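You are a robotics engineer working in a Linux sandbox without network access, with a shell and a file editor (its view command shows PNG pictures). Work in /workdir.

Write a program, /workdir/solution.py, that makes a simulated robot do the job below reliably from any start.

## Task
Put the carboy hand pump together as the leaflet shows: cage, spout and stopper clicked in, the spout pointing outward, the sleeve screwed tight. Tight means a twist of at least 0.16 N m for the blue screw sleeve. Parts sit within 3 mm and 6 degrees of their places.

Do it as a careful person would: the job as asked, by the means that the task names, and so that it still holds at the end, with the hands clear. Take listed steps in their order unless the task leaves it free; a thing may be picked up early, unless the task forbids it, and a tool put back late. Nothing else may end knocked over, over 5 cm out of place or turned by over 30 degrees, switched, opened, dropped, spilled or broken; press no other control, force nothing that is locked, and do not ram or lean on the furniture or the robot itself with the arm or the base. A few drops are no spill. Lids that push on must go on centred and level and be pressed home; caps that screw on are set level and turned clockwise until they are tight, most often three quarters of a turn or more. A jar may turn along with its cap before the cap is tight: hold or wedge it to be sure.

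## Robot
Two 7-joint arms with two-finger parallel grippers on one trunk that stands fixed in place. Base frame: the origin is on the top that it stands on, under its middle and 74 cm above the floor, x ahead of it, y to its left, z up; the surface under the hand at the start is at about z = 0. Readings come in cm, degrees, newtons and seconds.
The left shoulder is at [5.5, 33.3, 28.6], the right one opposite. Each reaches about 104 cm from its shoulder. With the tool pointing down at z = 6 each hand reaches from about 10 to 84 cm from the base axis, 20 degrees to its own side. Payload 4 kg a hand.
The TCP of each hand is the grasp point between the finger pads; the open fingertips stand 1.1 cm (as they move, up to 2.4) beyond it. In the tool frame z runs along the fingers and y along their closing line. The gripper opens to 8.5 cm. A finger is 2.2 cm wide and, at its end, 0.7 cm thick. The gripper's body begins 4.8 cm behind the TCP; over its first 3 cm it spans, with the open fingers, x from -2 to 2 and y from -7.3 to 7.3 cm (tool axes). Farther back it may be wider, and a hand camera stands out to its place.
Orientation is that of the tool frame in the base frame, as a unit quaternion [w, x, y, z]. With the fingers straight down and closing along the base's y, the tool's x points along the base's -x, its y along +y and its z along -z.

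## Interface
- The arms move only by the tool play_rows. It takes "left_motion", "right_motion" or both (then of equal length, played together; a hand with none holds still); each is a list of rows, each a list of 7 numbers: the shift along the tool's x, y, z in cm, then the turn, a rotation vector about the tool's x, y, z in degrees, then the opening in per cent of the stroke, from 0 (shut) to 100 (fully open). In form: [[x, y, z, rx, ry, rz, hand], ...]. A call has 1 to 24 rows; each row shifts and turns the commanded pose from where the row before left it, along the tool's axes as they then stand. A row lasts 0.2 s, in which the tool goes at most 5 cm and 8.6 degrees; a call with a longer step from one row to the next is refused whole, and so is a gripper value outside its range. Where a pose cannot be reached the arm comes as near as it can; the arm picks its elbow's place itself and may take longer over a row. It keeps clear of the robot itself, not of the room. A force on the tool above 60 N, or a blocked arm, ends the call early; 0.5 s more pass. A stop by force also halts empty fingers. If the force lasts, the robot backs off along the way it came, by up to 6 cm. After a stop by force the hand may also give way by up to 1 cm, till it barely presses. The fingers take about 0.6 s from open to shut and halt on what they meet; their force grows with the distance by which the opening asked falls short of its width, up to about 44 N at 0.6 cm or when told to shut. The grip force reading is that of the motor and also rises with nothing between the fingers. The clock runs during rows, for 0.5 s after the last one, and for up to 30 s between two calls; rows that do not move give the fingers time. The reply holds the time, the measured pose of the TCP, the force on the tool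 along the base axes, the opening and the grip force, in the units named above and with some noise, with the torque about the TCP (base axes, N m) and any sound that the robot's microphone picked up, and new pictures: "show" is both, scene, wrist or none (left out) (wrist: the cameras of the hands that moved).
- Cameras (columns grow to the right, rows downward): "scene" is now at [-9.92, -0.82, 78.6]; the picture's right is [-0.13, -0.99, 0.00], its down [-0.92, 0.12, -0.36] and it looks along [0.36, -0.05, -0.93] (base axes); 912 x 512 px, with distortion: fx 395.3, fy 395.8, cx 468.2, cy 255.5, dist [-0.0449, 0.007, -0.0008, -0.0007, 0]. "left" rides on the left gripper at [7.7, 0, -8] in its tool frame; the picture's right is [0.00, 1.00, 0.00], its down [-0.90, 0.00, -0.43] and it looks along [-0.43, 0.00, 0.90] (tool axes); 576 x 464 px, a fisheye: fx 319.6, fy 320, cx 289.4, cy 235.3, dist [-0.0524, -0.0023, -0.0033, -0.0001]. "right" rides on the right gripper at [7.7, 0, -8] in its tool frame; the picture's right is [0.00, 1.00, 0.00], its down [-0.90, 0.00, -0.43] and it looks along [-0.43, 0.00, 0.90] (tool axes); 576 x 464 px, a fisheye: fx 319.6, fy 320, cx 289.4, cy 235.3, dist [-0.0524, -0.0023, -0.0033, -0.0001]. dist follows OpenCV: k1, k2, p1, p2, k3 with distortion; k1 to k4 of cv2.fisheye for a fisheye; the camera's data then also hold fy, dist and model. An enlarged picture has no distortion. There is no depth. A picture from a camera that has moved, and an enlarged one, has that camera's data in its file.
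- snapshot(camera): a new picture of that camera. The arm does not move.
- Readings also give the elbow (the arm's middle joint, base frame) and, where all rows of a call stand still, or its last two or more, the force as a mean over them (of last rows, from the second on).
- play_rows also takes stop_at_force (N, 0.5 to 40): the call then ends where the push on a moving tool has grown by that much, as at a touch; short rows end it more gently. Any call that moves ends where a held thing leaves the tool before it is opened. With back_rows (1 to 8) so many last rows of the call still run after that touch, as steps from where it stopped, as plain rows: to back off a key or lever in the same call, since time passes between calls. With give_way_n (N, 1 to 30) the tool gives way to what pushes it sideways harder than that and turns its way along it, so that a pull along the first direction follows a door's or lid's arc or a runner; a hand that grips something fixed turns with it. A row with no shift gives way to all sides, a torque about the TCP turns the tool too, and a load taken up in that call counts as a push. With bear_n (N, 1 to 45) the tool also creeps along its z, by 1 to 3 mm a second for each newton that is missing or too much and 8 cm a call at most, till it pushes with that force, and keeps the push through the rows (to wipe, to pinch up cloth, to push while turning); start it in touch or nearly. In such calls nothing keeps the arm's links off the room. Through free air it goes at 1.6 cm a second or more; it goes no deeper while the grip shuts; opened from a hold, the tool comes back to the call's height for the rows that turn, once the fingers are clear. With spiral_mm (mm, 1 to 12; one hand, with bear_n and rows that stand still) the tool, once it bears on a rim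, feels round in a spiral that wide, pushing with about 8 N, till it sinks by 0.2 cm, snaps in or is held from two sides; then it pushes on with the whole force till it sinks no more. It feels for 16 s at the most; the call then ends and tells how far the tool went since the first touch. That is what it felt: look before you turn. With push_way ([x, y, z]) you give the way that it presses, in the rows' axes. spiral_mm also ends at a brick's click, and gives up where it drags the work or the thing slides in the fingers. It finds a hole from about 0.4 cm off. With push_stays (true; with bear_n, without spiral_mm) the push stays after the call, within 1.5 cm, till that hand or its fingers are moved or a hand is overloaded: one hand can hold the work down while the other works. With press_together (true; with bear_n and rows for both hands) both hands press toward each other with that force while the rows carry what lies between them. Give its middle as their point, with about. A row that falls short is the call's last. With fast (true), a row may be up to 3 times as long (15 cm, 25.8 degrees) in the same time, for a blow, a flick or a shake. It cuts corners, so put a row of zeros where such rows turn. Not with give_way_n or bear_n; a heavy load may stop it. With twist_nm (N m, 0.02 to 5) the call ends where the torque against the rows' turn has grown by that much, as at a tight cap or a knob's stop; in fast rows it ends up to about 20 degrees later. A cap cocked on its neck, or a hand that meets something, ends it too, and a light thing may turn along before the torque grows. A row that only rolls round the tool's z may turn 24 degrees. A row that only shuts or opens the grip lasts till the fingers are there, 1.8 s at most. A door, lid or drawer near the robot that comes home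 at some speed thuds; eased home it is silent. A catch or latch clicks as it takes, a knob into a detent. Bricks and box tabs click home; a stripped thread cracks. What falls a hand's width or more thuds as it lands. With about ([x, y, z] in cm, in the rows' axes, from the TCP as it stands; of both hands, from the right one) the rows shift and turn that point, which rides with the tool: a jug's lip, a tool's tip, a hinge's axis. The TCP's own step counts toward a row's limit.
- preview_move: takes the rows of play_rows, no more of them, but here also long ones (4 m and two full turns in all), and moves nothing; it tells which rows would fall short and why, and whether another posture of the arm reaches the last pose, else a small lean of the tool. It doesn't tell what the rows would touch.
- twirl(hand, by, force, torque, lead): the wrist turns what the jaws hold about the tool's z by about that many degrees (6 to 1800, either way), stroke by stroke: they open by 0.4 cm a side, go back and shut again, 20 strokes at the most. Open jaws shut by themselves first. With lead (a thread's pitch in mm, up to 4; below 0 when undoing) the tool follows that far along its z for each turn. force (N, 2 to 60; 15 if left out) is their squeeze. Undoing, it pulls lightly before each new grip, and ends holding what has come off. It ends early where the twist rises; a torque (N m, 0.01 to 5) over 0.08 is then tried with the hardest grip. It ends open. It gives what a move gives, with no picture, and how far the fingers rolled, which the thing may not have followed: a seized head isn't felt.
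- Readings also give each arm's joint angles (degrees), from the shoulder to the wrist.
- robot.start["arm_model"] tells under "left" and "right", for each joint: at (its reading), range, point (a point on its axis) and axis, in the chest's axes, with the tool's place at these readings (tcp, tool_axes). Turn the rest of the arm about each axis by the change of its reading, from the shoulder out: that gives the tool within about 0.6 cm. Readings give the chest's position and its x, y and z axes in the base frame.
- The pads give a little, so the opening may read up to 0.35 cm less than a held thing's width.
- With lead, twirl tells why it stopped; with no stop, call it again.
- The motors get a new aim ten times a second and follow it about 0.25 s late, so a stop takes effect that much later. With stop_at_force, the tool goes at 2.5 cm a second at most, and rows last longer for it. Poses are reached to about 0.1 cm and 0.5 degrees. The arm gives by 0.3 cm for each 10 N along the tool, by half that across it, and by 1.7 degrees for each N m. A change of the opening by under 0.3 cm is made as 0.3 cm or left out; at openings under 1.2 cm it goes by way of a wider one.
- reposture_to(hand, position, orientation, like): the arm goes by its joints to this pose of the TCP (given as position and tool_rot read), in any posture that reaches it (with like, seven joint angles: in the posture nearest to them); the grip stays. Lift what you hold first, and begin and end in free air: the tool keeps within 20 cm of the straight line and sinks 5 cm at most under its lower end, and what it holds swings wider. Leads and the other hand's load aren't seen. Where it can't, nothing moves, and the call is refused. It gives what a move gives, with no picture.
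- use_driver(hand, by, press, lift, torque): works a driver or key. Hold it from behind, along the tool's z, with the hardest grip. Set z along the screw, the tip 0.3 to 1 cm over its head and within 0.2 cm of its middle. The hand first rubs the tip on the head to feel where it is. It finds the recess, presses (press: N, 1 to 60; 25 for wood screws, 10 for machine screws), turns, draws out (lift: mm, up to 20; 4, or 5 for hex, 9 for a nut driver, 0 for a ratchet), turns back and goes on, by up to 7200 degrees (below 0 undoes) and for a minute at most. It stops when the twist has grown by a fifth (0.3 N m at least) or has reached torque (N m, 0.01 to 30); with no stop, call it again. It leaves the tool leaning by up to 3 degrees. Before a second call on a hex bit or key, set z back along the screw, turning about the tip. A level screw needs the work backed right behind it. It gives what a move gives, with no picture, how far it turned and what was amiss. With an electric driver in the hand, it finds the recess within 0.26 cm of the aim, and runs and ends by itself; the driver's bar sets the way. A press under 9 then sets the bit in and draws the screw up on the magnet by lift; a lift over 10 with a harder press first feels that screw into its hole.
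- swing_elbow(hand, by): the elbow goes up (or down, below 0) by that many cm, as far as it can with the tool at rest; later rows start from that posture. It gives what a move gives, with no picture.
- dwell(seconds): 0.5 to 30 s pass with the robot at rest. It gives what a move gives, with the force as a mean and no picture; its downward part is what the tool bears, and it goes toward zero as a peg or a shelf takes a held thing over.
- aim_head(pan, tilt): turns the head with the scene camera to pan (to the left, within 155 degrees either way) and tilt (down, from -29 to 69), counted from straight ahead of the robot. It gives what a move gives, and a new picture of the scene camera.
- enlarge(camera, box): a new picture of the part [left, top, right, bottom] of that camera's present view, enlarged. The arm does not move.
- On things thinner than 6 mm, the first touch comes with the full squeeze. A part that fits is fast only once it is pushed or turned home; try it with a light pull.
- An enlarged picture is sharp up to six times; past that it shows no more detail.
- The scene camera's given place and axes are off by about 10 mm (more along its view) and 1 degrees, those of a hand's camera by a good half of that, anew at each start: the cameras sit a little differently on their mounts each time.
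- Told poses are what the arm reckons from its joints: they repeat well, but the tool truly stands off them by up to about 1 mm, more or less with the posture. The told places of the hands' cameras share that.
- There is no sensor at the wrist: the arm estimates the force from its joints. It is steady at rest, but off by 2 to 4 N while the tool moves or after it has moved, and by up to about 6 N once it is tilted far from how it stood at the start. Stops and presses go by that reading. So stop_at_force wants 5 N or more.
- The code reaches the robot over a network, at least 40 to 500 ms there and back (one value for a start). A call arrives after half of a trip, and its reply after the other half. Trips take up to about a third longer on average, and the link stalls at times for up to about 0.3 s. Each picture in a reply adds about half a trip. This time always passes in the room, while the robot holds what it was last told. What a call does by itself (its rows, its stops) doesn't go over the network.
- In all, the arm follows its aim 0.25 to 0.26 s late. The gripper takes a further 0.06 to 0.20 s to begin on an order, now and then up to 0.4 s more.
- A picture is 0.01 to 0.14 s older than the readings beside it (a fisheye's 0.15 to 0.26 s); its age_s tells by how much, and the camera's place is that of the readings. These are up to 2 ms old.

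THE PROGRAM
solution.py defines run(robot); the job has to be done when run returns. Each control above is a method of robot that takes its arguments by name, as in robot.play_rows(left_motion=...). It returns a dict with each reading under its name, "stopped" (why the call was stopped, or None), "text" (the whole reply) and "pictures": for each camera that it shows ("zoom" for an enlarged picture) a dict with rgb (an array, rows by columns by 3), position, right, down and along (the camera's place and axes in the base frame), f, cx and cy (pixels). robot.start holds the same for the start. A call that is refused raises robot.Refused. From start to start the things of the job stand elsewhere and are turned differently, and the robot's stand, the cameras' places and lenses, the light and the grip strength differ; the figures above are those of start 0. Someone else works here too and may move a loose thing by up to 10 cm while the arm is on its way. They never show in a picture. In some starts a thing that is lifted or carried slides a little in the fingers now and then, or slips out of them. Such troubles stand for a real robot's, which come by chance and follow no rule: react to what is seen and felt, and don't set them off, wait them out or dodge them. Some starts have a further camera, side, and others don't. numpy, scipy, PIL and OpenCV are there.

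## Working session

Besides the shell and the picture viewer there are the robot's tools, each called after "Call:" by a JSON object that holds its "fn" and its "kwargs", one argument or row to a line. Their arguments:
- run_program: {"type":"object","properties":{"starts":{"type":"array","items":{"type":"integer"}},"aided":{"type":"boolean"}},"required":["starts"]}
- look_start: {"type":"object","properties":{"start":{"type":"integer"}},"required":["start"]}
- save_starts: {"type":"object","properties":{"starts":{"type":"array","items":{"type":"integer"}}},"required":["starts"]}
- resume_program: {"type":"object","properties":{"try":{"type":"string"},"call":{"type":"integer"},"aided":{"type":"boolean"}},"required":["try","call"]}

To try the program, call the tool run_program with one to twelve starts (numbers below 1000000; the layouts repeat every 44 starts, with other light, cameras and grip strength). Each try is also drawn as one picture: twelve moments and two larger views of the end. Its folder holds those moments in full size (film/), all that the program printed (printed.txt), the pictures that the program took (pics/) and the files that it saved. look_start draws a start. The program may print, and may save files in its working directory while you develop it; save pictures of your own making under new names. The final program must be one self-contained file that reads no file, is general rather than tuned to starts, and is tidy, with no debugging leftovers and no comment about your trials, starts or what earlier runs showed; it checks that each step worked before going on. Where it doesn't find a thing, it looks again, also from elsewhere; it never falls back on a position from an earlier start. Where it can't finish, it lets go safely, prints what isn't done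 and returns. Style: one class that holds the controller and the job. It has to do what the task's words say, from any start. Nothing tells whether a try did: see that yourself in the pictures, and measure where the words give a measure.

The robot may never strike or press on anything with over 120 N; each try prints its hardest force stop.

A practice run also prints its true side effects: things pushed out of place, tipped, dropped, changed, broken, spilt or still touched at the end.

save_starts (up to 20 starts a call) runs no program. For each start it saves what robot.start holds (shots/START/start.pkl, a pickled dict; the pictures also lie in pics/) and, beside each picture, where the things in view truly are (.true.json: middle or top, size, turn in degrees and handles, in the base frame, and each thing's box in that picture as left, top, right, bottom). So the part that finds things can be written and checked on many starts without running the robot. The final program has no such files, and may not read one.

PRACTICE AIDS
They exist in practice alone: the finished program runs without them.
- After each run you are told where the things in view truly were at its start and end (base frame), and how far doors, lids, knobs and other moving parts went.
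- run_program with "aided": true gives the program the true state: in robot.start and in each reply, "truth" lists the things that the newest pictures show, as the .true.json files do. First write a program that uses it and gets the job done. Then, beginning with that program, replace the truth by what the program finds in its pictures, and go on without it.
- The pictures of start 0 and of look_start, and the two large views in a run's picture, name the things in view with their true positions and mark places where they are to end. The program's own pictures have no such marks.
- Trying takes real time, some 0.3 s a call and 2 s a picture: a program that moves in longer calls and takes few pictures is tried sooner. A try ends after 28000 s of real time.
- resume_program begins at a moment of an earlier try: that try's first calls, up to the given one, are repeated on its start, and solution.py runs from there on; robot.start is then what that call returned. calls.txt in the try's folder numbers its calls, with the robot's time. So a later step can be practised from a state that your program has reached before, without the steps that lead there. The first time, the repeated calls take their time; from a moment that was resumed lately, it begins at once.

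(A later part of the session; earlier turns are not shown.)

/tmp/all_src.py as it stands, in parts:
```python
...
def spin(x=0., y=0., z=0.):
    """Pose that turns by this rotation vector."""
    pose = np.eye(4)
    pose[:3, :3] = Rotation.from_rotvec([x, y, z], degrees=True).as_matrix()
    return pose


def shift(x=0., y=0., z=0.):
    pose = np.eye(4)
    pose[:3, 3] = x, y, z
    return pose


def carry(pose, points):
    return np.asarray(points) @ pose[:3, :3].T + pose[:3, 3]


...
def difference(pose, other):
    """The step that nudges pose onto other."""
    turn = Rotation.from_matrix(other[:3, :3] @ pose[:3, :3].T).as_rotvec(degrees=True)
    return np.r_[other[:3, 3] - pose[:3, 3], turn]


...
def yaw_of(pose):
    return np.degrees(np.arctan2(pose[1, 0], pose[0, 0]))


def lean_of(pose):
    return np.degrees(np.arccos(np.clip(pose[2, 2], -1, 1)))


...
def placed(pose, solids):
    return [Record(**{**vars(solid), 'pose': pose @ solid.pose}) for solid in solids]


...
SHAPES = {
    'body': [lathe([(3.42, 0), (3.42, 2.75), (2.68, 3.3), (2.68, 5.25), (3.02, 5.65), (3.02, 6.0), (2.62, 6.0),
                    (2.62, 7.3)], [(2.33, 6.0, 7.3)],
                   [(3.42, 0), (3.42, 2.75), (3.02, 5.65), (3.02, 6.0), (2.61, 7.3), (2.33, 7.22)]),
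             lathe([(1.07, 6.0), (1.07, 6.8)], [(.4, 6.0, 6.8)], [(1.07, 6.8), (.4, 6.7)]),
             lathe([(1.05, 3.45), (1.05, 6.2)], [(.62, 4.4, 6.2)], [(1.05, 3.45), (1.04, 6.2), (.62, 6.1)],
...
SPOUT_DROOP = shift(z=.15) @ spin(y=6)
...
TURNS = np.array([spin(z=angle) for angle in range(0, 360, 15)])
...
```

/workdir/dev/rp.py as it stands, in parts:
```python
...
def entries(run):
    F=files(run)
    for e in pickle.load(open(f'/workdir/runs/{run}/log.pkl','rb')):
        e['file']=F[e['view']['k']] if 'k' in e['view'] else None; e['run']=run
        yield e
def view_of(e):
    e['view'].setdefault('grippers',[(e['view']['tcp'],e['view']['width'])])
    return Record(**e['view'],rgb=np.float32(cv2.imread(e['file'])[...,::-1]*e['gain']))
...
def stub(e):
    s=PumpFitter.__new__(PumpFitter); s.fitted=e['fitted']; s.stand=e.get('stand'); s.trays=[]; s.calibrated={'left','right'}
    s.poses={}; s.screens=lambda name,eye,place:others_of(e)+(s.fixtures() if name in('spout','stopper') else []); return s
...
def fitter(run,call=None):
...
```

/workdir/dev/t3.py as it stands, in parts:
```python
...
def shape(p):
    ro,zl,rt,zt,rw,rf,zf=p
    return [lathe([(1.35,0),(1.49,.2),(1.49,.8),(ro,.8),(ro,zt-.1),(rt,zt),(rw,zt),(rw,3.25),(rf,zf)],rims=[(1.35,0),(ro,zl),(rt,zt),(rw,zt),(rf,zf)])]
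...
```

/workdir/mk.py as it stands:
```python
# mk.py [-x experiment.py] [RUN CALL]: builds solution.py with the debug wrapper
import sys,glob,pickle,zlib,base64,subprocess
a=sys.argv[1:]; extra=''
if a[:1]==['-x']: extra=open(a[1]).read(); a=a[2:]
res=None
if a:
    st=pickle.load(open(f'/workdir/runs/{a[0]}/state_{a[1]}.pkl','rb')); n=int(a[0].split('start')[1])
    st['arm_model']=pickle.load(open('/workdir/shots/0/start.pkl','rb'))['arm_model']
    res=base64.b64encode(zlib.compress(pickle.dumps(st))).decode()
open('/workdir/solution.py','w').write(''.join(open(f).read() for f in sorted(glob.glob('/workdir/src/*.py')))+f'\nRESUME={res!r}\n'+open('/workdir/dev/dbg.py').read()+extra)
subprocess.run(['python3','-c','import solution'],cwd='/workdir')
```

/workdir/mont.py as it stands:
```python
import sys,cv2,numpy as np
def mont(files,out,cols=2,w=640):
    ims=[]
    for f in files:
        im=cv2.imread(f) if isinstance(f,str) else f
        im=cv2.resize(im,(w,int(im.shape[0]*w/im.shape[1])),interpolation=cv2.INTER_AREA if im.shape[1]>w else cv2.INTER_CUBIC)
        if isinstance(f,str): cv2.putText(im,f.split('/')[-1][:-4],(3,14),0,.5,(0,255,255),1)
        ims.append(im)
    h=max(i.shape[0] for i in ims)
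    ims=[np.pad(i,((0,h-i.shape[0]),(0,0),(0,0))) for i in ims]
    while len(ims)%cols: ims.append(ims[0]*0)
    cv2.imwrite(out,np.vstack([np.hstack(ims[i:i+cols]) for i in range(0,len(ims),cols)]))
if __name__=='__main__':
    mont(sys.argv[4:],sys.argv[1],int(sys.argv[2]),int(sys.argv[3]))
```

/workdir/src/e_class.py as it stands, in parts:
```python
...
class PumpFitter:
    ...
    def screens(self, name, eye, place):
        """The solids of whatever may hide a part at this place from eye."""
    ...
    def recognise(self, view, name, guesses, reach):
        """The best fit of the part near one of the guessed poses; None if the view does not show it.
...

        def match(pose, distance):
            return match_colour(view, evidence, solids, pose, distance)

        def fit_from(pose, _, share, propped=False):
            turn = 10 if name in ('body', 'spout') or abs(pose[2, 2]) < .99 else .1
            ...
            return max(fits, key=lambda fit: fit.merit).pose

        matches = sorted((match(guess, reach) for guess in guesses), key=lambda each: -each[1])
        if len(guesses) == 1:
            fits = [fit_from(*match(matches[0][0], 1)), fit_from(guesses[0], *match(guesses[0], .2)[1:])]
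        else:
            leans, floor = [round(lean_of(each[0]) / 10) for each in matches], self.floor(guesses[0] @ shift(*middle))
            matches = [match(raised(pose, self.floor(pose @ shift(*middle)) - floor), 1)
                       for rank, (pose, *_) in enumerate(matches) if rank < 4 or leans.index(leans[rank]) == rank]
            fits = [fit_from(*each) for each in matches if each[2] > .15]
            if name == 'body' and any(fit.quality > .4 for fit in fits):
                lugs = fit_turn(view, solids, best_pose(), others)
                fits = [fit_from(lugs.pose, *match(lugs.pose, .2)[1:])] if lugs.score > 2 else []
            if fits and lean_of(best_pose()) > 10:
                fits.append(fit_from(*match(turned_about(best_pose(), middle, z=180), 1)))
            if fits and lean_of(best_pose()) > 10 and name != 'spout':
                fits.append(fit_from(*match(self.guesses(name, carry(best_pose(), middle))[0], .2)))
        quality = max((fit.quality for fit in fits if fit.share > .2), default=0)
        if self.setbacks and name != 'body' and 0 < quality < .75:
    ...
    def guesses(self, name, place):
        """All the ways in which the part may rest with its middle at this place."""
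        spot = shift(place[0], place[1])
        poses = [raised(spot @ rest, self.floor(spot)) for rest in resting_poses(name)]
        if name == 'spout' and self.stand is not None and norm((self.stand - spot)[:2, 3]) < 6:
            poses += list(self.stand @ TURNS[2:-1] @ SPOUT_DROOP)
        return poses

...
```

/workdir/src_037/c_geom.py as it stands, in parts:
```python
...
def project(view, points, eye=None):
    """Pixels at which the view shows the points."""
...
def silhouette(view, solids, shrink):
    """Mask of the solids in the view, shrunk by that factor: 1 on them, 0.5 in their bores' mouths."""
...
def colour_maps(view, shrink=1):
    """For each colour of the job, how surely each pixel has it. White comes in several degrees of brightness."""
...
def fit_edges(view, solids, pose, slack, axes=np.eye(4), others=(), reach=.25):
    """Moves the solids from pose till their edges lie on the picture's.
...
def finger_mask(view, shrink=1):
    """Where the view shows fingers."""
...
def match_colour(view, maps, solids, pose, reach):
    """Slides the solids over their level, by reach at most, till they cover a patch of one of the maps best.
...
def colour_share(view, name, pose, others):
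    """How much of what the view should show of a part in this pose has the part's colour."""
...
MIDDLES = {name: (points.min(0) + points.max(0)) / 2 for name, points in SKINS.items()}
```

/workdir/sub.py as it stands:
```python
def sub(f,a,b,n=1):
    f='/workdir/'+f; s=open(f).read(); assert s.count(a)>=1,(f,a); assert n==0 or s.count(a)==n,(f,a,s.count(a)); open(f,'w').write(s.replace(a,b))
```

View /tmp/m.png

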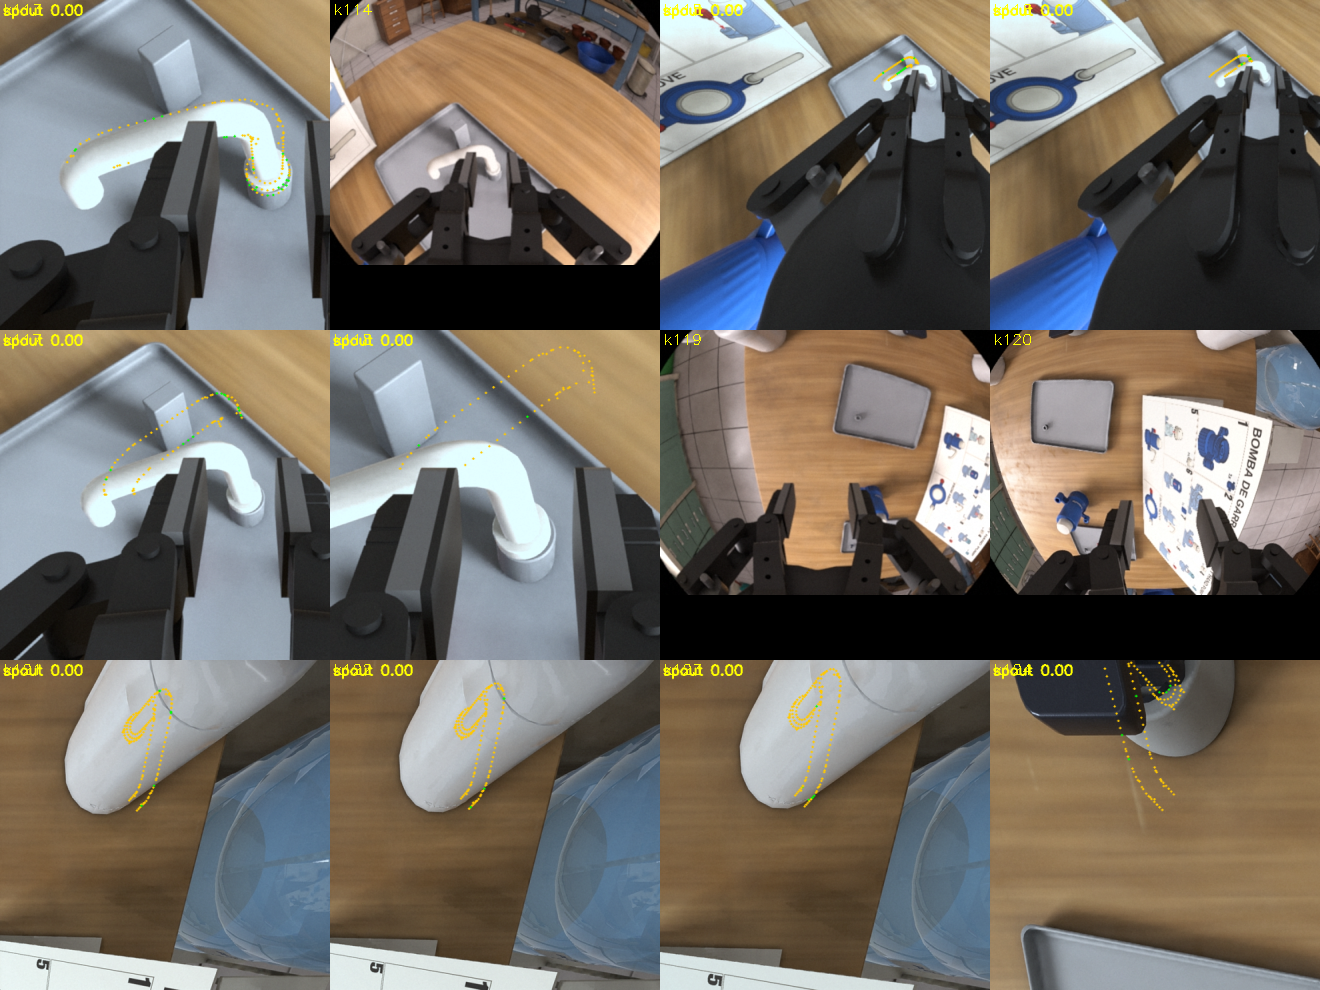

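```bash
cd /workdir/dev; sed -n '414,421p' ../src/e_class.py; grep -n "def resting_poses" -A12 ../src/*.py | cut -d- -f3-; grep -n "def match_colour" -A28 ../src/c_geom.py; cat > t50.py <<'E'
from rp import *
for run,ks in (('042_start116',None),('042_start160',None)):
  for e in entries(run):
    k=e['view']['k']
    if e['name']!='spout' or e['kind'] in('snap','held','side','seat') or e['q']: continue
    if not (113<=k<=170 if '116' in run else 97<=k<=116): continue
    v=view_of(e); s=stub(e); s.setbacks=0; s.trays=[shift(71.7,-1)@spin(z=90)]
    T=shift(76.55,-3.1,.5)@spin(z=150 if '116' in run else 123)@SPOUT_DROOP
    p=project(v,carry(T,MIDDLES['spout'])[None])[0]
    if not (0<p[0]<v.rgb.shape[1] and 0<p[1]<v.rgb.shape[0]): continue
    others=s.screens('spout',0,0)
    f=fit_edges(v,SHAPES['spout'],T,[1,1,.05,.2,.2,10],others=others)
    print(run,k,e['kind'],p,f.quality,colour_share(v,'spout',f.pose,others),difference(T,f.pose), None if s.stand is None else s.stand[:3,3])
E
python3 t50.py
```

```text
    def guesses(self, name, place):
        """All the ways in which the part may rest with its middle at this place."""
        spot = shift(place[0], place[1])
        poses = [raised(spot @ rest, self.floor(spot)) for rest in resting_poses(name)]
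        if name == 'spout' and self.stand is not None and norm((self.stand - spot)[:2, 3]) < 6:
            poses += list(self.stand @ TURNS[2:-1] @ SPOUT_DROOP)
        return poses

../src/c_geom.py:305:def resting_poses(name):
    """The ways in which a part may stand or lie over the origin."""
    poses = []
    for rest in PARTS[name].rests:
        same_all_round = name not in ('body', 'spout') and abs(rest[2, 2]) > .99
        poses += [spin(z=yaw) @ grounded(name, rest) for yaw in range(0, 1 if same_all_round else 360, 15)]
    return poses


TABLE = np.stack([*np.meshgrid(np.arange(0, 100, .5), np.arange(-70, 70, .5), indexing='ij'), np.zeros((200, 280))], -1)


def from_above(views, images, height):
265:def match_colour(view, maps, solids, pose, reach):
266-    """Slides the solids over their level, by reach at most, till they cover a patch of one of the maps best.
267-
268-    Gives the pose, the area covered in square cm less the misfit, and that as a share of the silhouette.
269-    """
270-    shrink = view.rgb.shape[0] // maps[0].shape[0]
271-    mask = silhouette(view, placed(pose, solids), shrink)
272-    middle = carry(pose, [0, 0, solids[0].outline[:, 1].mean()])
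273-    cell = shrink * norm(middle - view.eye[:3, 3]) / view.focal[0]
274-    area = np.sum(mask == 1)
275-    if area < 10:
276-        return pose, -np.inf, 0.
277-    size = 2 * int(.4 / cell + 1) + 1
278-    near = cv2.dilate(np.uint8(mask > 0), cv2.getStructuringElement(cv2.MORPH_ELLIPSE, (size, size)))
279-    left, top, wide, high = cv2.boundingRect(near)
280-    template = np.float32(2 * (mask == 1) - 1.5 * (near > mask * 2))[top:top + high, left:left + wide]
281-    pad = int(min(reach / cell + 1, mask.shape[0] * .7))
282-    scores = np.max([cv2.matchTemplate(np.pad(image, pad)[top:top + high + 2 * pad, left:left + wide + 2 * pad],
283-                                       template, cv2.TM_CCORR) for image in maps], 0) - area
284-    best = np.array(np.unravel_index(scores.argmax(), scores.shape))
285-    moved = on_level(view, project(view, middle) + (best[::-1] - pad) * shrink, middle[2]) - middle
286-    return shift(*moved) @ pose, scores.max() * cell ** 2, scores.max() / area
287-
288-
289-def colour_share(view, name, pose, others):
290-    """How much of what the view should show of a part in this pose has the part's colour."""
291-    points = carry(pose, SKINS[name])
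292-    points = points[in_sight(view, points)]
293-    points = points[~behind_solids(points, view.eye[:3, 3], placed(pose, SHAPES[name]) + others)]
042_start116 113 see [311.06 309.02] 0.663724953928382 1.0 [ 0.17  0.02  0.    0.03  0.02 -0.38] [76.62 -3.05  0.57]
042_start116 113 see [311.06 309.02] 0.663724953928382 1.0 [ 0.17  0.02  0.    0.03  0.02 -0.38] [76.62 -3.05  0.57]
042_start116 115 see [435.83 144.99] 0.833310031189328 1.0 [ 0.16 -0.01  0.   -0.02  0.03  1.93] [76.62 -3.05  0.57]
042_start116 116 see [442.23 138.67] 0.8167187055933655 1.0 [ 0.18 -0.02  0.   -0.02  0.03  1.45] [76.62 -3.05  0.57]
042_start116 117 see [306.   300.32] 0.6365622676857289 1.0 [ 0.18  0.11  0.01 -0.02  0.09  3.33] [76.62 -3.05  0.57]
042_start116 118 see [135.96 368.36] 0.7398704532698933 1.0 [ 0.17  0.07  0.01  0.04 -0.   -0.6 ] [76.62 -3.05  0.57]
042_start116 130 see [573.31 383.83] 0.0 0.0 [0. 0. 0. 0. 0. 0.] [76.62 -3.05  0.57]
042_start116 139 see [343.09 173.92] 0.8359731438417191 0.98855954 [0.19 0.13 0.   0.01 0.   2.22] [76.62 -3.05  0.57]
042_start116 140 see [342.57 168.08] 0.8579909413298221 0.9813554 [ 0.2   0.13  0.    0.   -0.01  2.52] [76.62 -3.05  0.57]
042_start116 151 see [179.23 380.33] 0.7704658089298293 0.97501147 [ 0.57  0.92  0.01 -0.01  0.    7.41] [76.62 -3.05  0.57]
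042_start116 152 see [173.37 341.37] 0.7930647767544275 0.9822578 [ 0.52  0.74  0.01 -0.01  0.01  5.47] [76.62 -3.05  0.57]
042_start116 161 see [432.17 491.5 ] 0.0 0.0 [0. 0. 0. 0. 0. 0.] [76.62 -3.05  0.57]
042_start116 162 see [438.29 479.56] 0.0 0.0 [0. 0. 0. 0. 0. 0.] [76.62 -3.05  0.57]
042_start160 97 see [312.19 323.13] 0.6717893646716228 0.8357679 [ 0.02 -0.11 -0.   -0.08 -0.14  0.88] [76.53 -3.09  0.53]
042_start160 97 see [312.19 323.13] 0.6717893646716228 0.8357679 [ 0.02 -0.11 -0.   -0.08 -0.14  0.88] [76.53 -3.09  0.53]
042_start160 108 see [110.95 370.34] 0.0 0.0 [0. 0. 0. 0. 0. 0.] [76.53 -3.09  0.53]
042_start160 109 see [103.01 383.71] 0.0 0.0 [0. 0. 0. 0. 0. 0.] [76.53 -3.09  0.53]
```

```bash
cd /workdir/dev; grep -n "def colour_maps" -A32 ../src/c_geom.py; cat > t51.py <<'E'
from rp import *
ims=[];done=set()
for run,ks in (('042_start116',(113,117,139,151)),('042_start160',(97,))):
  for e in entries(run):
    k=e['view']['k']
    if k in ks and (run,k) not in done:
        done.add((run,k))
        v=view_of(e); m=colour_maps(v,4)
        row=[cv2.resize(np.uint8(np.clip(v.rgb[...,::-1],0,255)),(220,220))]+[cv2.resize(np.uint8(255*np.dstack([w]*3)),(220,220)) for w in m['white']]
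        ims.append(np.vstack(row))
        s=stub(e); s.setbacks=0; s.trays=[shift(71.7,-1)@spin(z=90)]
        T=shift(76.7,-3.1,.5)@spin(z=150 if '116' in run else 123)@SPOUT_DROOP
        others=s.screens('spout',0,0)
        blind = .5 * np.float32(finger_mask(v, 4) | (silhouette(v, others, 4) > 0))
        ev=[np.maximum(i,blind) for i in m['white']]
        for r in (.2,1,5.5):
            p,a,sh=match_colour(v,ev,SHAPES['spout'],T,r); print(k,r,difference(T,p)[:3],round(a,1),round(sh,2))
cv2.imwrite('/tmp/m.png',np.hstack(ims))
E
python3 t51.py
```

```text
150:def colour_maps(view, shrink=1):
151-    """For each colour of the job, how surely each pixel has it. White comes in several degrees of brightness."""
152-    rgb = cv2.resize(view.rgb, None, fx=1 / shrink, fy=1 / shrink, interpolation=cv2.INTER_AREA)
153-    level = np.log(rgb + 8)
154-    red, blue, light = level[..., 0] - level[..., 1], level[..., 2] - level[..., 1], rgb.mean(2)
155-    neutral = ramp(abs(blue - red), .33, .2) * ramp(abs(red), .2, .13)
156-    return {'red': [ramp(red, .4, .6) * ramp(blue, -.4, -.25)],
157-            'blue': [ramp(blue, .2, .33) * ramp(red, .1, 0)],
158-            'pale': [ramp(red, -.1, -.17) * ramp(blue, .02, .07) * ramp(blue, .33, .24)],
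159-            'white': [neutral * ramp(light / limit, .95, 1.05) for limit in (85, 105, 124, 145, 168, 194, 222)],
160-            'neutral': neutral, 'light': light,
161-            'wood': ramp(blue, -.12, -.22) * ramp(red, .05, .12) * ramp(red, .55, .4)}
162-
163-
164-def in_sight(view, points):
165-    """Which points lie inside the picture and are not behind any fingers."""
166-    pixels = project(view, points)
167-    inside = ((pixels > 4) & (pixels < np.array(view.rgb.shape[1::-1]) - 5)).all(1)
168-    for tcp, width in view.grippers:
169-        (low, high), local = gripper_boxes(width), inverse(tcp)
170-        inside &= ~behind_boxes(carry(local, points), carry(local, view.eye[:3, 3]), low[:8] - .12, high[:8] + .12)
171-    return inside
172-
173-
174-def fit_edges(view, solids, pose, slack, axes=np.eye(4), others=(), reach=.25):
175-    """Moves the solids from pose till their edges lie on the picture's.
176-
177-    slack tells how far they may go along and about the given axes; others are solids that may hide them.
178-    """
179-    image = cv2.GaussianBlur(np.sqrt(view.rgb + 8), (0, 0), 1.1)
180-    eye, start, turn = view.eye[:3, 3], pose, np.kron(np.eye(2), axes[:3, :3])
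181-    stiffness = turn @ np.diag(1 / np.square(slack)) @ turn.T
182-    pixel = norm(pose[:3, 3] - eye) / view.focal[0]
113 0.2 [ 0.07 -0.21  0.  ] 8.5 0.39
113 1 [ 0.07 -0.21  0.  ] 8.5 0.39
113 5.5 [ 0.07 -0.21  0.  ] 8.5 0.39
117 0.2 [ 0.09 -0.09  0.  ] 6.5 0.29
117 1 [ 0.09 -0.09  0.  ] 6.5 0.29
117 5.5 [ 0.09 -0.09  0.  ] 6.5 0.29
139 0.2 [0.   0.12 0.  ] -4.3 -0.22
139 1 [-0.57 -1.08  0.  ] -3.0 -0.16
139 5.5 [-3.06 -4.59 -0.  ] 0.4 0.02
151 0.2 [ 0.39  0.37 -0.  ] -13.9 -0.28
151 1 [ 0.39  0.37 -0.  ] -13.9 -0.28
151 5.5 [-4.56  2.48 -0.  ] -1.8 -0.04
97 0.2 [-0.16 -0.25 -0.  ] 8.2 0.36
97 1 [-0.28 -0.18 -0.  ] 8.8 0.39
97 5.5 [-0.28 -0.18 -0.  ] 8.8 0.39
```

View /tmp/m.png

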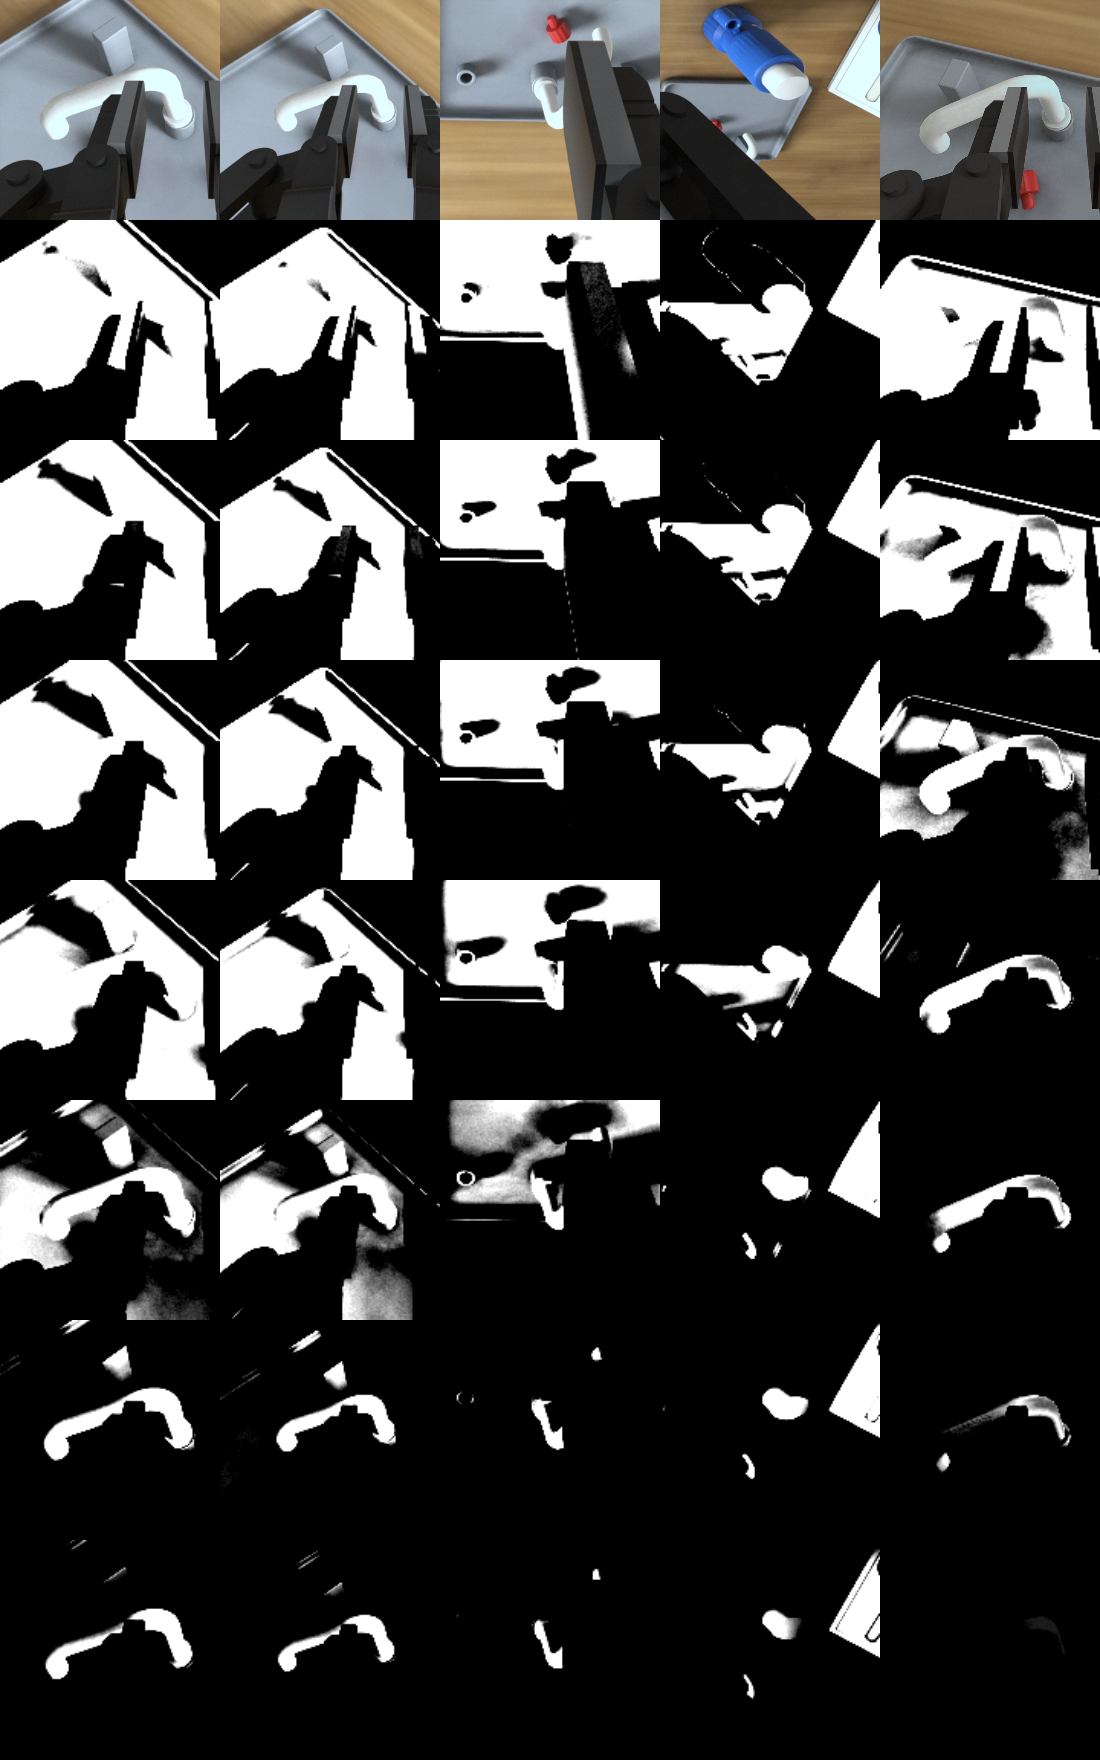

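```bash
cd /workdir/dev; cat > t52.py <<'E'
from rp import *
import rp
real=fit_edges
for run,ks in (('042_start116',(113,117,118)),('042_start160',(97,))):
  done=set()
  for e in entries(run):
    k=e['view']['k']
    if k in ks and k not in done:
        done.add(k)
        v=view_of(e); s=stub(e); s.setbacks=0; s.trays=[shift(71.7,-1)@spin(z=90)]
        T=shift(76.7,-3.1,.5)@spin(z=150 if '116' in run else 123)@SPOUT_DROOP
        def spy(*a,**kw):
            f=real(*a,**kw); print('   from',difference(T,a[2]),'to',difference(T,f.pose),round(f.quality,2),round(f.score,1)); return f
        rp.fit_edges=spy
        f=s.recognise(v,'spout',s.guesses('spout',carry(T,MIDDLES['spout'])),5.5)
        print(run,k,f and (f.quality,difference(T,f.pose)), 'stand',e['stand'][:3,3],yaw_of(e['stand']))
for r,c in (('042_start116',406),('042_start160',339)):
    print([t[:3,3] for t in fitter(r,c).trays])
E
python3 t52.py; sed -n '98,104p' ../src/e_class.py; sed -n '486,503p' ../src/e_class.py
```

```text
   from [ -0.35   6.1   -0.15  -3.63   6.28 119.87] to [ -0.1    5.85  -0.15  -3.14   6.37 112.6 ] 0.23 -6.4
   from [ 0.64  1.79  0.07 -0.07  0.09 88.75] to [ 1.14  1.96  0.07 -0.07  0.1  82.01] 0.14 -10.4
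   from [ 0.05  7.8   0.07 -0.09  0.05 43.75] to [ 0.78  8.3   0.07 -0.09  0.05 39.1 ] 0.14 -7.3
   from [ -4.99   8.34  -0.15  -4.66   6.07 134.85] to [ -5.01   8.11  -0.15  -4.82   6.02 136.95] 0.16 -8.4
042_start116 113 None stand [76.62 -3.05  0.57] 88.75449191936275
   from [ -0.12   8.19  -0.15  -3.63   6.28 119.87] to [  0.37   8.02  -0.14  -3.68   6.27 120.62] 0.36 -2.4
   from [ -1.48   8.42  -0.15  -4.66   6.07 134.85] to [ -1.28   8.08  -0.15  -4.57   6.09 133.49] 0.15 -9.9
   from [-1.41 -2.09 -0.15 -0.    6.28 59.94] to [-1.08 -2.46 -0.15  0.4   6.2  52.6 ] 0.19 -2.9
   from [-0.57 -0.9  -0.15 -0.84  6.4  74.93] to [-1.02 -0.78 -0.15 -1.3   6.4  82.01] 0.28 -3.8
   from [  0.68   5.49   0.07  -0.06   0.1  103.75] to [ 0.94  4.97  0.07 -0.1   0.1  99.71] 0.33 -2.8
042_start116 117 None stand [76.62 -3.05  0.57] 88.75449191936275
   from [ -0.5    5.3   -0.15  -3.63   6.28 119.87] to [ -0.68   5.29  -0.14  -3.38   6.32 115.51] 0.33 -1.9
   from [ -0.24   3.71  -0.15  -2.65   6.4  104.89] to [  0.18   3.5   -0.15  -2.41   6.43 100.71] 0.25 -4.6
   from [ -0.34  -0.09  -0.15   5.44   3.14 -59.94] to [ -0.16   0.24  -0.14   5.41   3.13 -59.09] 0.19 -5.5
   from [ -1.4    6.77  -0.15  -4.66   6.07 134.85] to [ -1.48   6.48  -0.15  -5.05   5.97 140.3 ] 0.17 -7.7
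   from [  0.91   6.45   0.07  -0.06   0.1  103.75] to [  0.91   5.47   0.07  -0.03   0.11 101.9 ] 0.19 -6.8
042_start116 118 None stand [76.62 -3.05  0.57] 88.75449191936275
   from [ -0.88   9.16  -0.15  -2.28   7.69 146.83] to [ -0.46   9.04  -0.15  -2.54   7.74 150.14] 0.26 -6.4
   from [ -1.22   2.72  -0.15   5.83   1.73 -32.97] to [ -1.29   2.74  -0.15   5.85   1.66 -34.32] 0.24 -4.2
   from [-0.44 -0.51 -0.15  2.3   5.99 71.93] to [ 0.37 -0.49 -0.15  2.18  6.06 73.74] 0.16 -6.2
   from [ -2.16   9.22  -0.15  -3.49   7.84 161.8 ] to [ -2.2    9.13  -0.15  -4.09   7.86 168.88] 0.18 -8.3
   from [ 0.76 -1.01  0.03 -0.17  0.12 56.29] to [ 0.94 -1.12  0.04 -0.17  0.14 55.84] 0.22 -4.8
042_start160 97 None stand [76.53 -3.09  0.53] 89.28635596356496
[array([26., -4.,  0.]), array([71.5, -1. ,  0. ])]
[array([26., -4.,  0.]), array([71.5, -1. ,  0. ])]

    def floor(self, pose):
        """Height of the surface under a pose."""
        return TRAY_FLOOR * any((abs(carry(inverse(tray), pose[:3, 3])[:2]) < TRAY).all() for tray in self.trays)

    def pump(self):
        """The body and the parts fitted so far, in the body's frame."""
            board = carry(self.leaflet, board + board[:, 2:] * [LEAFLET_SLOPE, 0, 0])
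            for view in views:
                cv2.fillConvexPoly(view.valid, cv2.convexHull(np.int32(project(view, board))), 0)
        inner, outer, self.trays = -evidence(wood, .8), evidence(wood, .8), []
        top = np.uint8(evidence(wood, 0) > .3)
        for _ in range(2):
            pose, score = match_outline(
                [(inner, np.vstack([frame_points(TRAY[0] - band, TRAY[1] - band) for band in (.5, 1.5)])),
                 (outer, np.vstack([frame_points(TRAY[0] + band, TRAY[1] + band) for band in (.5, 1.5)]))],
                range(0, 180, 2))
            if score > .4:
                self.trays.append(pose)
                within = (abs(carry(inverse(pose), TABLE)[..., :2]) < TRAY).all(2)
                inner[within], top[within] = -1, 1
        top = cv2.morphologyEx(top, cv2.MORPH_OPEN, np.ones((7, 7), np.uint8))
        self.top = cv2.morphologyEx(top, cv2.MORPH_CLOSE, np.ones((25, 25), np.uint8))

    def on_table(self, place):
```

```bash
cd /workdir; cat > e1.py <<'E'
from sub import sub
sub('src/e_class.py', """        def match(pose, distance):
            return match_colour(view, evidence, solids, pose, distance)
""", """        def match(pose, distance):
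            in_stand = name == 'spout' and 3 < lean_of(pose) < 10
            return match_colour(view, evidence, solids, pose, min(distance, .6) if in_stand else distance)
""")
E
python3 e1.py; cd dev; python3 t52.py | grep -v from
```

```text
042_start116 113 (np.float64(0.6787721666394515), array([ 0.  , -0.  ,  0.07, -0.06,  0.02, -0.23])) stand [76.62 -3.05  0.57] 88.75449191936275
042_start116 117 (np.float64(0.7051396361364749), array([-0.01,  0.05,  0.07, -0.06,  0.02, -0.29])) stand [76.62 -3.05  0.57] 88.75449191936275
042_start116 118 (np.float64(0.7477163820002457), array([-0.  ,  0.04,  0.08, -0.05, -0.01, -0.39])) stand [76.62 -3.05  0.57] 88.75449191936275
042_start160 97 None stand [76.53 -3.09  0.53] 89.28635596356496
[array([26., -4.,  0.]), array([71.5, -1. ,  0. ])]
[array([26., -4.,  0.]), array([71.5, -1. ,  0. ])]
```

```bash
cd /workdir/dev; python3 t52.py | tail -9; grep -n "^TURNS" ../src/*.py; sed -n '174,232p' ../src/c_geom.py
```

```text
042_start116 118 (np.float64(0.7477163820002457), array([-0.  ,  0.04,  0.08, -0.05, -0.01, -0.39])) stand [76.62 -3.05  0.57] 88.75449191936275
   from [ -0.88   9.16  -0.15  -2.28   7.69 146.83] to [ -0.46   9.04  -0.15  -2.54   7.74 150.14] 0.26 -6.4
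   from [ -1.22   2.72  -0.15   5.83   1.73 -32.97] to [ -1.29   2.74  -0.15   5.85   1.66 -34.32] 0.24 -4.2
   from [-0.44 -0.51 -0.15  2.3   5.99 71.93] to [ 0.37 -0.49 -0.15  2.18  6.06 73.74] 0.16 -6.2
   from [ -2.16   9.22  -0.15  -3.49   7.84 161.8 ] to [ -2.2    9.13  -0.15  -4.09   7.86 168.88] 0.18 -8.3
   from [ 0.15  0.51  0.03 -0.14  0.17 86.29] to [-0.07  0.52  0.03 -0.16  0.2  81.86] 0.11 -6.8
042_start160 97 None stand [76.53 -3.09  0.53] 89.28635596356496
[array([26., -4.,  0.]), array([71.5, -1. ,  0. ])]
[array([26., -4.,  0.]), array([71.5, -1. ,  0. ])]
../src/d_arm.py:132:TURNS = np.array([spin(z=angle) for angle in range(0, 360, 15)])
def fit_edges(view, solids, pose, slack, axes=np.eye(4), others=(), reach=.25):
    """Moves the solids from pose till their edges lie on the picture's.

    slack tells how far they may go along and about the given axes; others are solids that may hide them.
    """
    image = cv2.GaussianBlur(np.sqrt(view.rgb + 8), (0, 0), 1.1)
    eye, start, turn = view.eye[:3, 3], pose, np.kron(np.eye(2), axes[:3, :3])
    stiffness = turn @ np.diag(1 / np.square(slack)) @ turn.T
    pixel = norm(pose[:3, 3] - eye) / view.focal[0]
    spacing = .06 * np.sqrt(sum(np.ptp(solid.outline[:, 1]) + solid.outline[:, 0].max() for solid in solids))
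    for window in np.geomspace(reach, max(.035, 1.5 * pixel), 4):
        points, tangents = contours(solids, carry(inverse(pose), eye), spacing)
        seen = in_sight(view, carry(pose, points))
        seen[seen] = ~behind_solids(carry(pose, points[seen]), eye, placed(pose, solids) + list(others))
        points, tangents = points[seen], tangents[seen]
        if len(points) < 15:
            return Record(pose=pose, quality=0., score=0.)
        offsets = np.linspace(-2.5, 2.5, 2 * int(2.5 * window / pixel) + 3) * window / pixel
        middles = (offsets[1:] + offsets[:-1]) / 2
        for _ in range(5):
            world = carry(pose, points)
            pixels = project(view, world)
            along = project(view, carry(pose, points + .01 * tangents)) - pixels
            along /= norm(along, axis=1, keepdims=True) + 1e-9
            across = along[:, ::-1] * [1, -1]
            line = np.clip(pixels[:, None] + offsets[:, None] * across[:, None], 0, np.array(image.shape[1::-1]) - 1)
            slope = norm(np.diff(sample(image, line), axis=1), axis=2) / (offsets[1] - offsets[0])
            power = np.maximum(slope - np.median(slope, axis=1, keepdims=True), 0) ** 2
            power *= np.exp(-.5 * (middles * pixel / window) ** 2)
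            miss = power @ middles / (power.sum(1) + 1e-9)
            strength = power.max(1) / (power.max(1) + .06 ** 2)
            weight = strength / (1 + (miss * pixel / window) ** 2) * (40 / len(points)) / (window / pixel) ** 2
            rates = np.stack([((project(view, carry(nudge(pose, .01 * unit), points)) - pixels) * across).sum(1) / .01
                              for unit in np.eye(6)], 1)
            pose = nudge(pose, np.linalg.solve(rates.T * weight @ rates + stiffness,
                                               rates.T * weight @ miss + stiffness @ difference(pose, start)))
    hit = strength * ramp(abs(miss) * pixel / window, 1.2, .6)
    shape = silhouette(view, placed(pose, solids), 1)
    trust = np.where(sample(shape, pixels[:, None] + across[:, None] * [[-3], [3]]).min(1) < .25, 1, .2)
    return Record(pose=pose, quality=np.average(hit, weights=trust), score=(hit - .5 * trust).sum() * spacing,
                  view=view, points=points, pixels=pixels + miss[:, None] * across, across=across, hit=hit)


def fit_turn(view, solids, pose, others):
    """The best fit of those solids that stand off the axis, when they are turned about it."""
    lugs, fits = [solid for solid in solids if solid.pose[0, 3]], []
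    others = others + placed(pose, [solid for solid in solids if not solid.pose[0, 3]])
    for turn in sorted(range(-180, 180, 4), key=abs):
        fits.append(fit_edges(view, lugs, pose @ spin(z=turn), [.05, .05, .05, .2, .2, 10], others=others))
        if fits[-1].quality > .7 and fits[-1].score > 6:
            break
    return max(fits, key=lambda fit: fit.score)


def best_fit(fits):
    return max(filter(None, fits), key=lambda fit: fit.merit, default=None)


def adjust_mount(fits, pose):
```

```bash
cd /workdir/dev; cat > t53.py <<'E'
from rp import *
for e in entries('042_start160'):
    if e['view']['k']==97:
        v=view_of(e); s=stub(e); s.setbacks=0; s.trays=[shift(71.7,-1)@spin(z=90)]; m=colour_maps(v,4)
        others=s.screens('spout',0,0)
        blind = .5 * np.float32(finger_mask(v, 4) | (silhouette(v, others, 4) > 0))
        ev=[np.maximum(i,blind) for i in m['white']]
        ims=[]
        for T in list(s.stand @ TURNS[2:-1] @ SPOUT_DROOP)[:9]:
            p,a,sh=match_colour(v,ev,SHAPES['spout'],T,.6); print(round(yaw_of(T)),difference(T,p)[:3],round(a,1),round(sh,2))
            ims.append(np.dstack([ev[3],ev[3],silhouette(v,placed(p,SHAPES['spout']),4)])*255)
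        cv2.imwrite('/tmp/m.png',np.hstack(ims))
        break
E
python3 t53.py
```

```text
119 [-0.23 -0.37  0.  ] 6.9 0.31
134 [ 0.48  0.76 -0.  ] 4.4 0.19
149 [0.48 0.76 0.  ] 0.1 0.0
164 [0.48 0.76 0.  ] -0.7 -0.03
179 [ 0.46 -0.51  0.  ] 0.0 0.0
-166 [ 0.46 -0.51 -0.  ] 5.0 0.3
-151 [ 0.29  0.6  -0.  ] 6.9 0.39
-136 [0.16 0.67 0.  ] 3.1 0.27
-121 [-0.1   0.39  0.  ] 2.3 0.24[ WARN:0@0.303] global loadsave.cpp:1063 imwrite_ Unsupported depth image for selected encoder is fallbacked to CV_8U.
```

View /tmp/m.png

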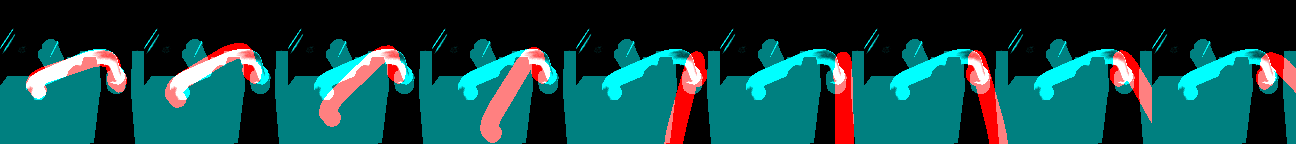

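```bash
cd /workdir; cat > e1.py <<'E'
from sub import sub
sub('src/e_class.py', """        def match(pose, distance):
            in_stand = name == 'spout' and 3 < lean_of(pose) < 10
            return match_colour(view, evidence, solids, pose, min(distance, .6) if in_stand else distance)
""", """        def droops(pose):
            return name == 'spout' and 3 < lean_of(pose) < 10

        def match(pose, distance):
            return match_colour(view, evidence, solids, pose, min(distance, .6) if droops(pose) else distance)
""")
sub('src/e_class.py', """                       for rank, (pose, *_) in enumerate(matches) if rank < 4 or leans.index(leans[rank]) == rank]
""", """                       for rank, (pose, *_) in enumerate(matches)
                       if rank < 4 or leans.index(leans[rank]) == rank or droops(pose)]
""")
E
python3 e1.py; cd dev; python3 t52.py | grep -v from; cd ..; grep REFUSED runs/042_start84/log.txt | sed 's/\(\.[0-9]\)[0-9]*/\1/g' | cut -c1-300; grep -c REFUSED runs/0{34,35,36,37,42}_*/log.txt | grep -v ":0"; grep -n "def strain\|def postures" -A26 src/d_arm.py | head -80
```

```text
042_start116 113 (np.float64(0.6787721666394515), array([ 0.  , -0.  ,  0.07, -0.06,  0.02, -0.23])) stand [76.62 -3.05  0.57] 88.75449191936275
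042_start116 117 (np.float64(0.7051396361364749), array([-0.01,  0.05,  0.07, -0.06,  0.02, -0.29])) stand [76.62 -3.05  0.57] 88.75449191936275
042_start116 118 (np.float64(0.7477163820002457), array([-0.  ,  0.04,  0.08, -0.05, -0.01, -0.39])) stand [76.62 -3.05  0.57] 88.75449191936275
042_start160 97 (np.float64(0.6886375792998815), array([-0.16, -0.14,  0.03, -0.27, -0.1 ,  0.82])) stand [76.53 -3.09  0.53] 89.28635596356496
[array([26., -4.,  0.]), array([71.5, -1. ,  0. ])]
[array([26., -4.,  0.]), array([71.5, -1. ,  0. ])]
[473] REFUSED reposture_to was refused: it found no way there; nothing moved [62.3, 12.7, -1.1e-14, 124.9, -156.0, -98.5, 18.5] [  54.7   32.2  -10.2  129.  -149.5  -82.     1. ]
[475] REFUSED reposture_to was refused: it found no way there; nothing moved [62.3, 12.7, -1.1e-14, 124.9, -156.0, -98.5, 18.5] [  58.    22.4   -5.9  127.  -152.8  -90.5    9.5]
[477] REFUSED reposture_to was refused: it found no way there; nothing moved [62.3, 12.7, -1.1e-14, 124.9, -156.0, -98.5, 18.5] [  59.3   17.5   -3.9  126.  -154.4  -94.5   13.6]
runs/042_start84/log.txt:3
31:def postures(arm, poses):
32-    """Joint angles for each pose, with the elbow swung and the wrist flipped in several ways, and their strain.
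33-
34-    The strain is infinite where the pose is out of reach.
35-    """
36-    poses = np.array(poses)[:, None]
37-    upper, fore, hand = arm.lengths
38-    swing = np.radians(np.arange(-45, 46, 15))[:, None]
39-    span = poses[..., :3, 3] - hand * poses[..., :3, 2] - arm.shoulder
40-    length = norm(span, axis=-1, keepdims=True)
41-    ahead = span / length
42-    up = [0, 0, 1] - ahead[..., 2:] * ahead
43-    up /= norm(up, axis=-1, keepdims=True) + 1e-9
44-    rise = np.arccos(np.clip((upper ** 2 + length ** 2 - fore ** 2) / (2 * upper * length), -1, .999))
45-    first = np.cos(rise) * ahead + np.sin(rise) * (np.cos(swing) * up + np.sin(swing) * np.cross(ahead, up))
46-    second = span - upper * first
47-    second /= norm(second, axis=-1, keepdims=True)
48-    hinge = np.cross(first, second)
49-    hinge /= norm(hinge, axis=-1, keepdims=True)
50-    shoulder = zyz(np.stack([np.cross(hinge, first), hinge, first], -1), np.sign(np.cross(first, hinge)[..., 2]))
51-    bend = np.degrees(np.arccos(np.clip((first * second).sum(-1, keepdims=True), -1, 1)))
52-    wrist = np.stack([np.cross(hinge, second), hinge, second], -2) @ poses[..., :3, :3] @ arm.tcp[:3, :3].T
53-    joints = np.hstack([np.concatenate([shoulder, bend, zyz(wrist, sign)], -1) for sign in (1, -1)]) * arm.signs
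54-    room = np.minimum(joints - arm.limits[:, 0], arm.limits[:, 1] - joints) / [1, 1, 1, .4, 1.5, 1.5, 1.5]
55-    strain = (ramp(room, 25, 5) ** 2).sum(-1) + np.tile(swing[:, 0], 2) ** 2 * 2 + (joints[..., 4] / 250) ** 2
56-    inward = -span[..., 1] / arm.shoulder[1]
57-    strain += ramp(abs(joints[..., 5]), 22, 4) + ramp(joints[..., 3], 55, 25) + ramp(inward, 1.1, 2)
```

```bash
cd /workdir; python3 mk.py; cd dev; python3 smoke.py spout 032_start39 2>&1 | tail -30
```

```text
  side [ 16.61 -15.98  12.77];  peek spout [-2.5  3.5] 0.0;  peek spout [-0.  0.] 0.1;032_start39 spout 3 s
  peek stopper [-2.5  3.5] 0.0;  peek stopper [-2.5 -3.5] 0.0;032_start39 stopper 21 s
```

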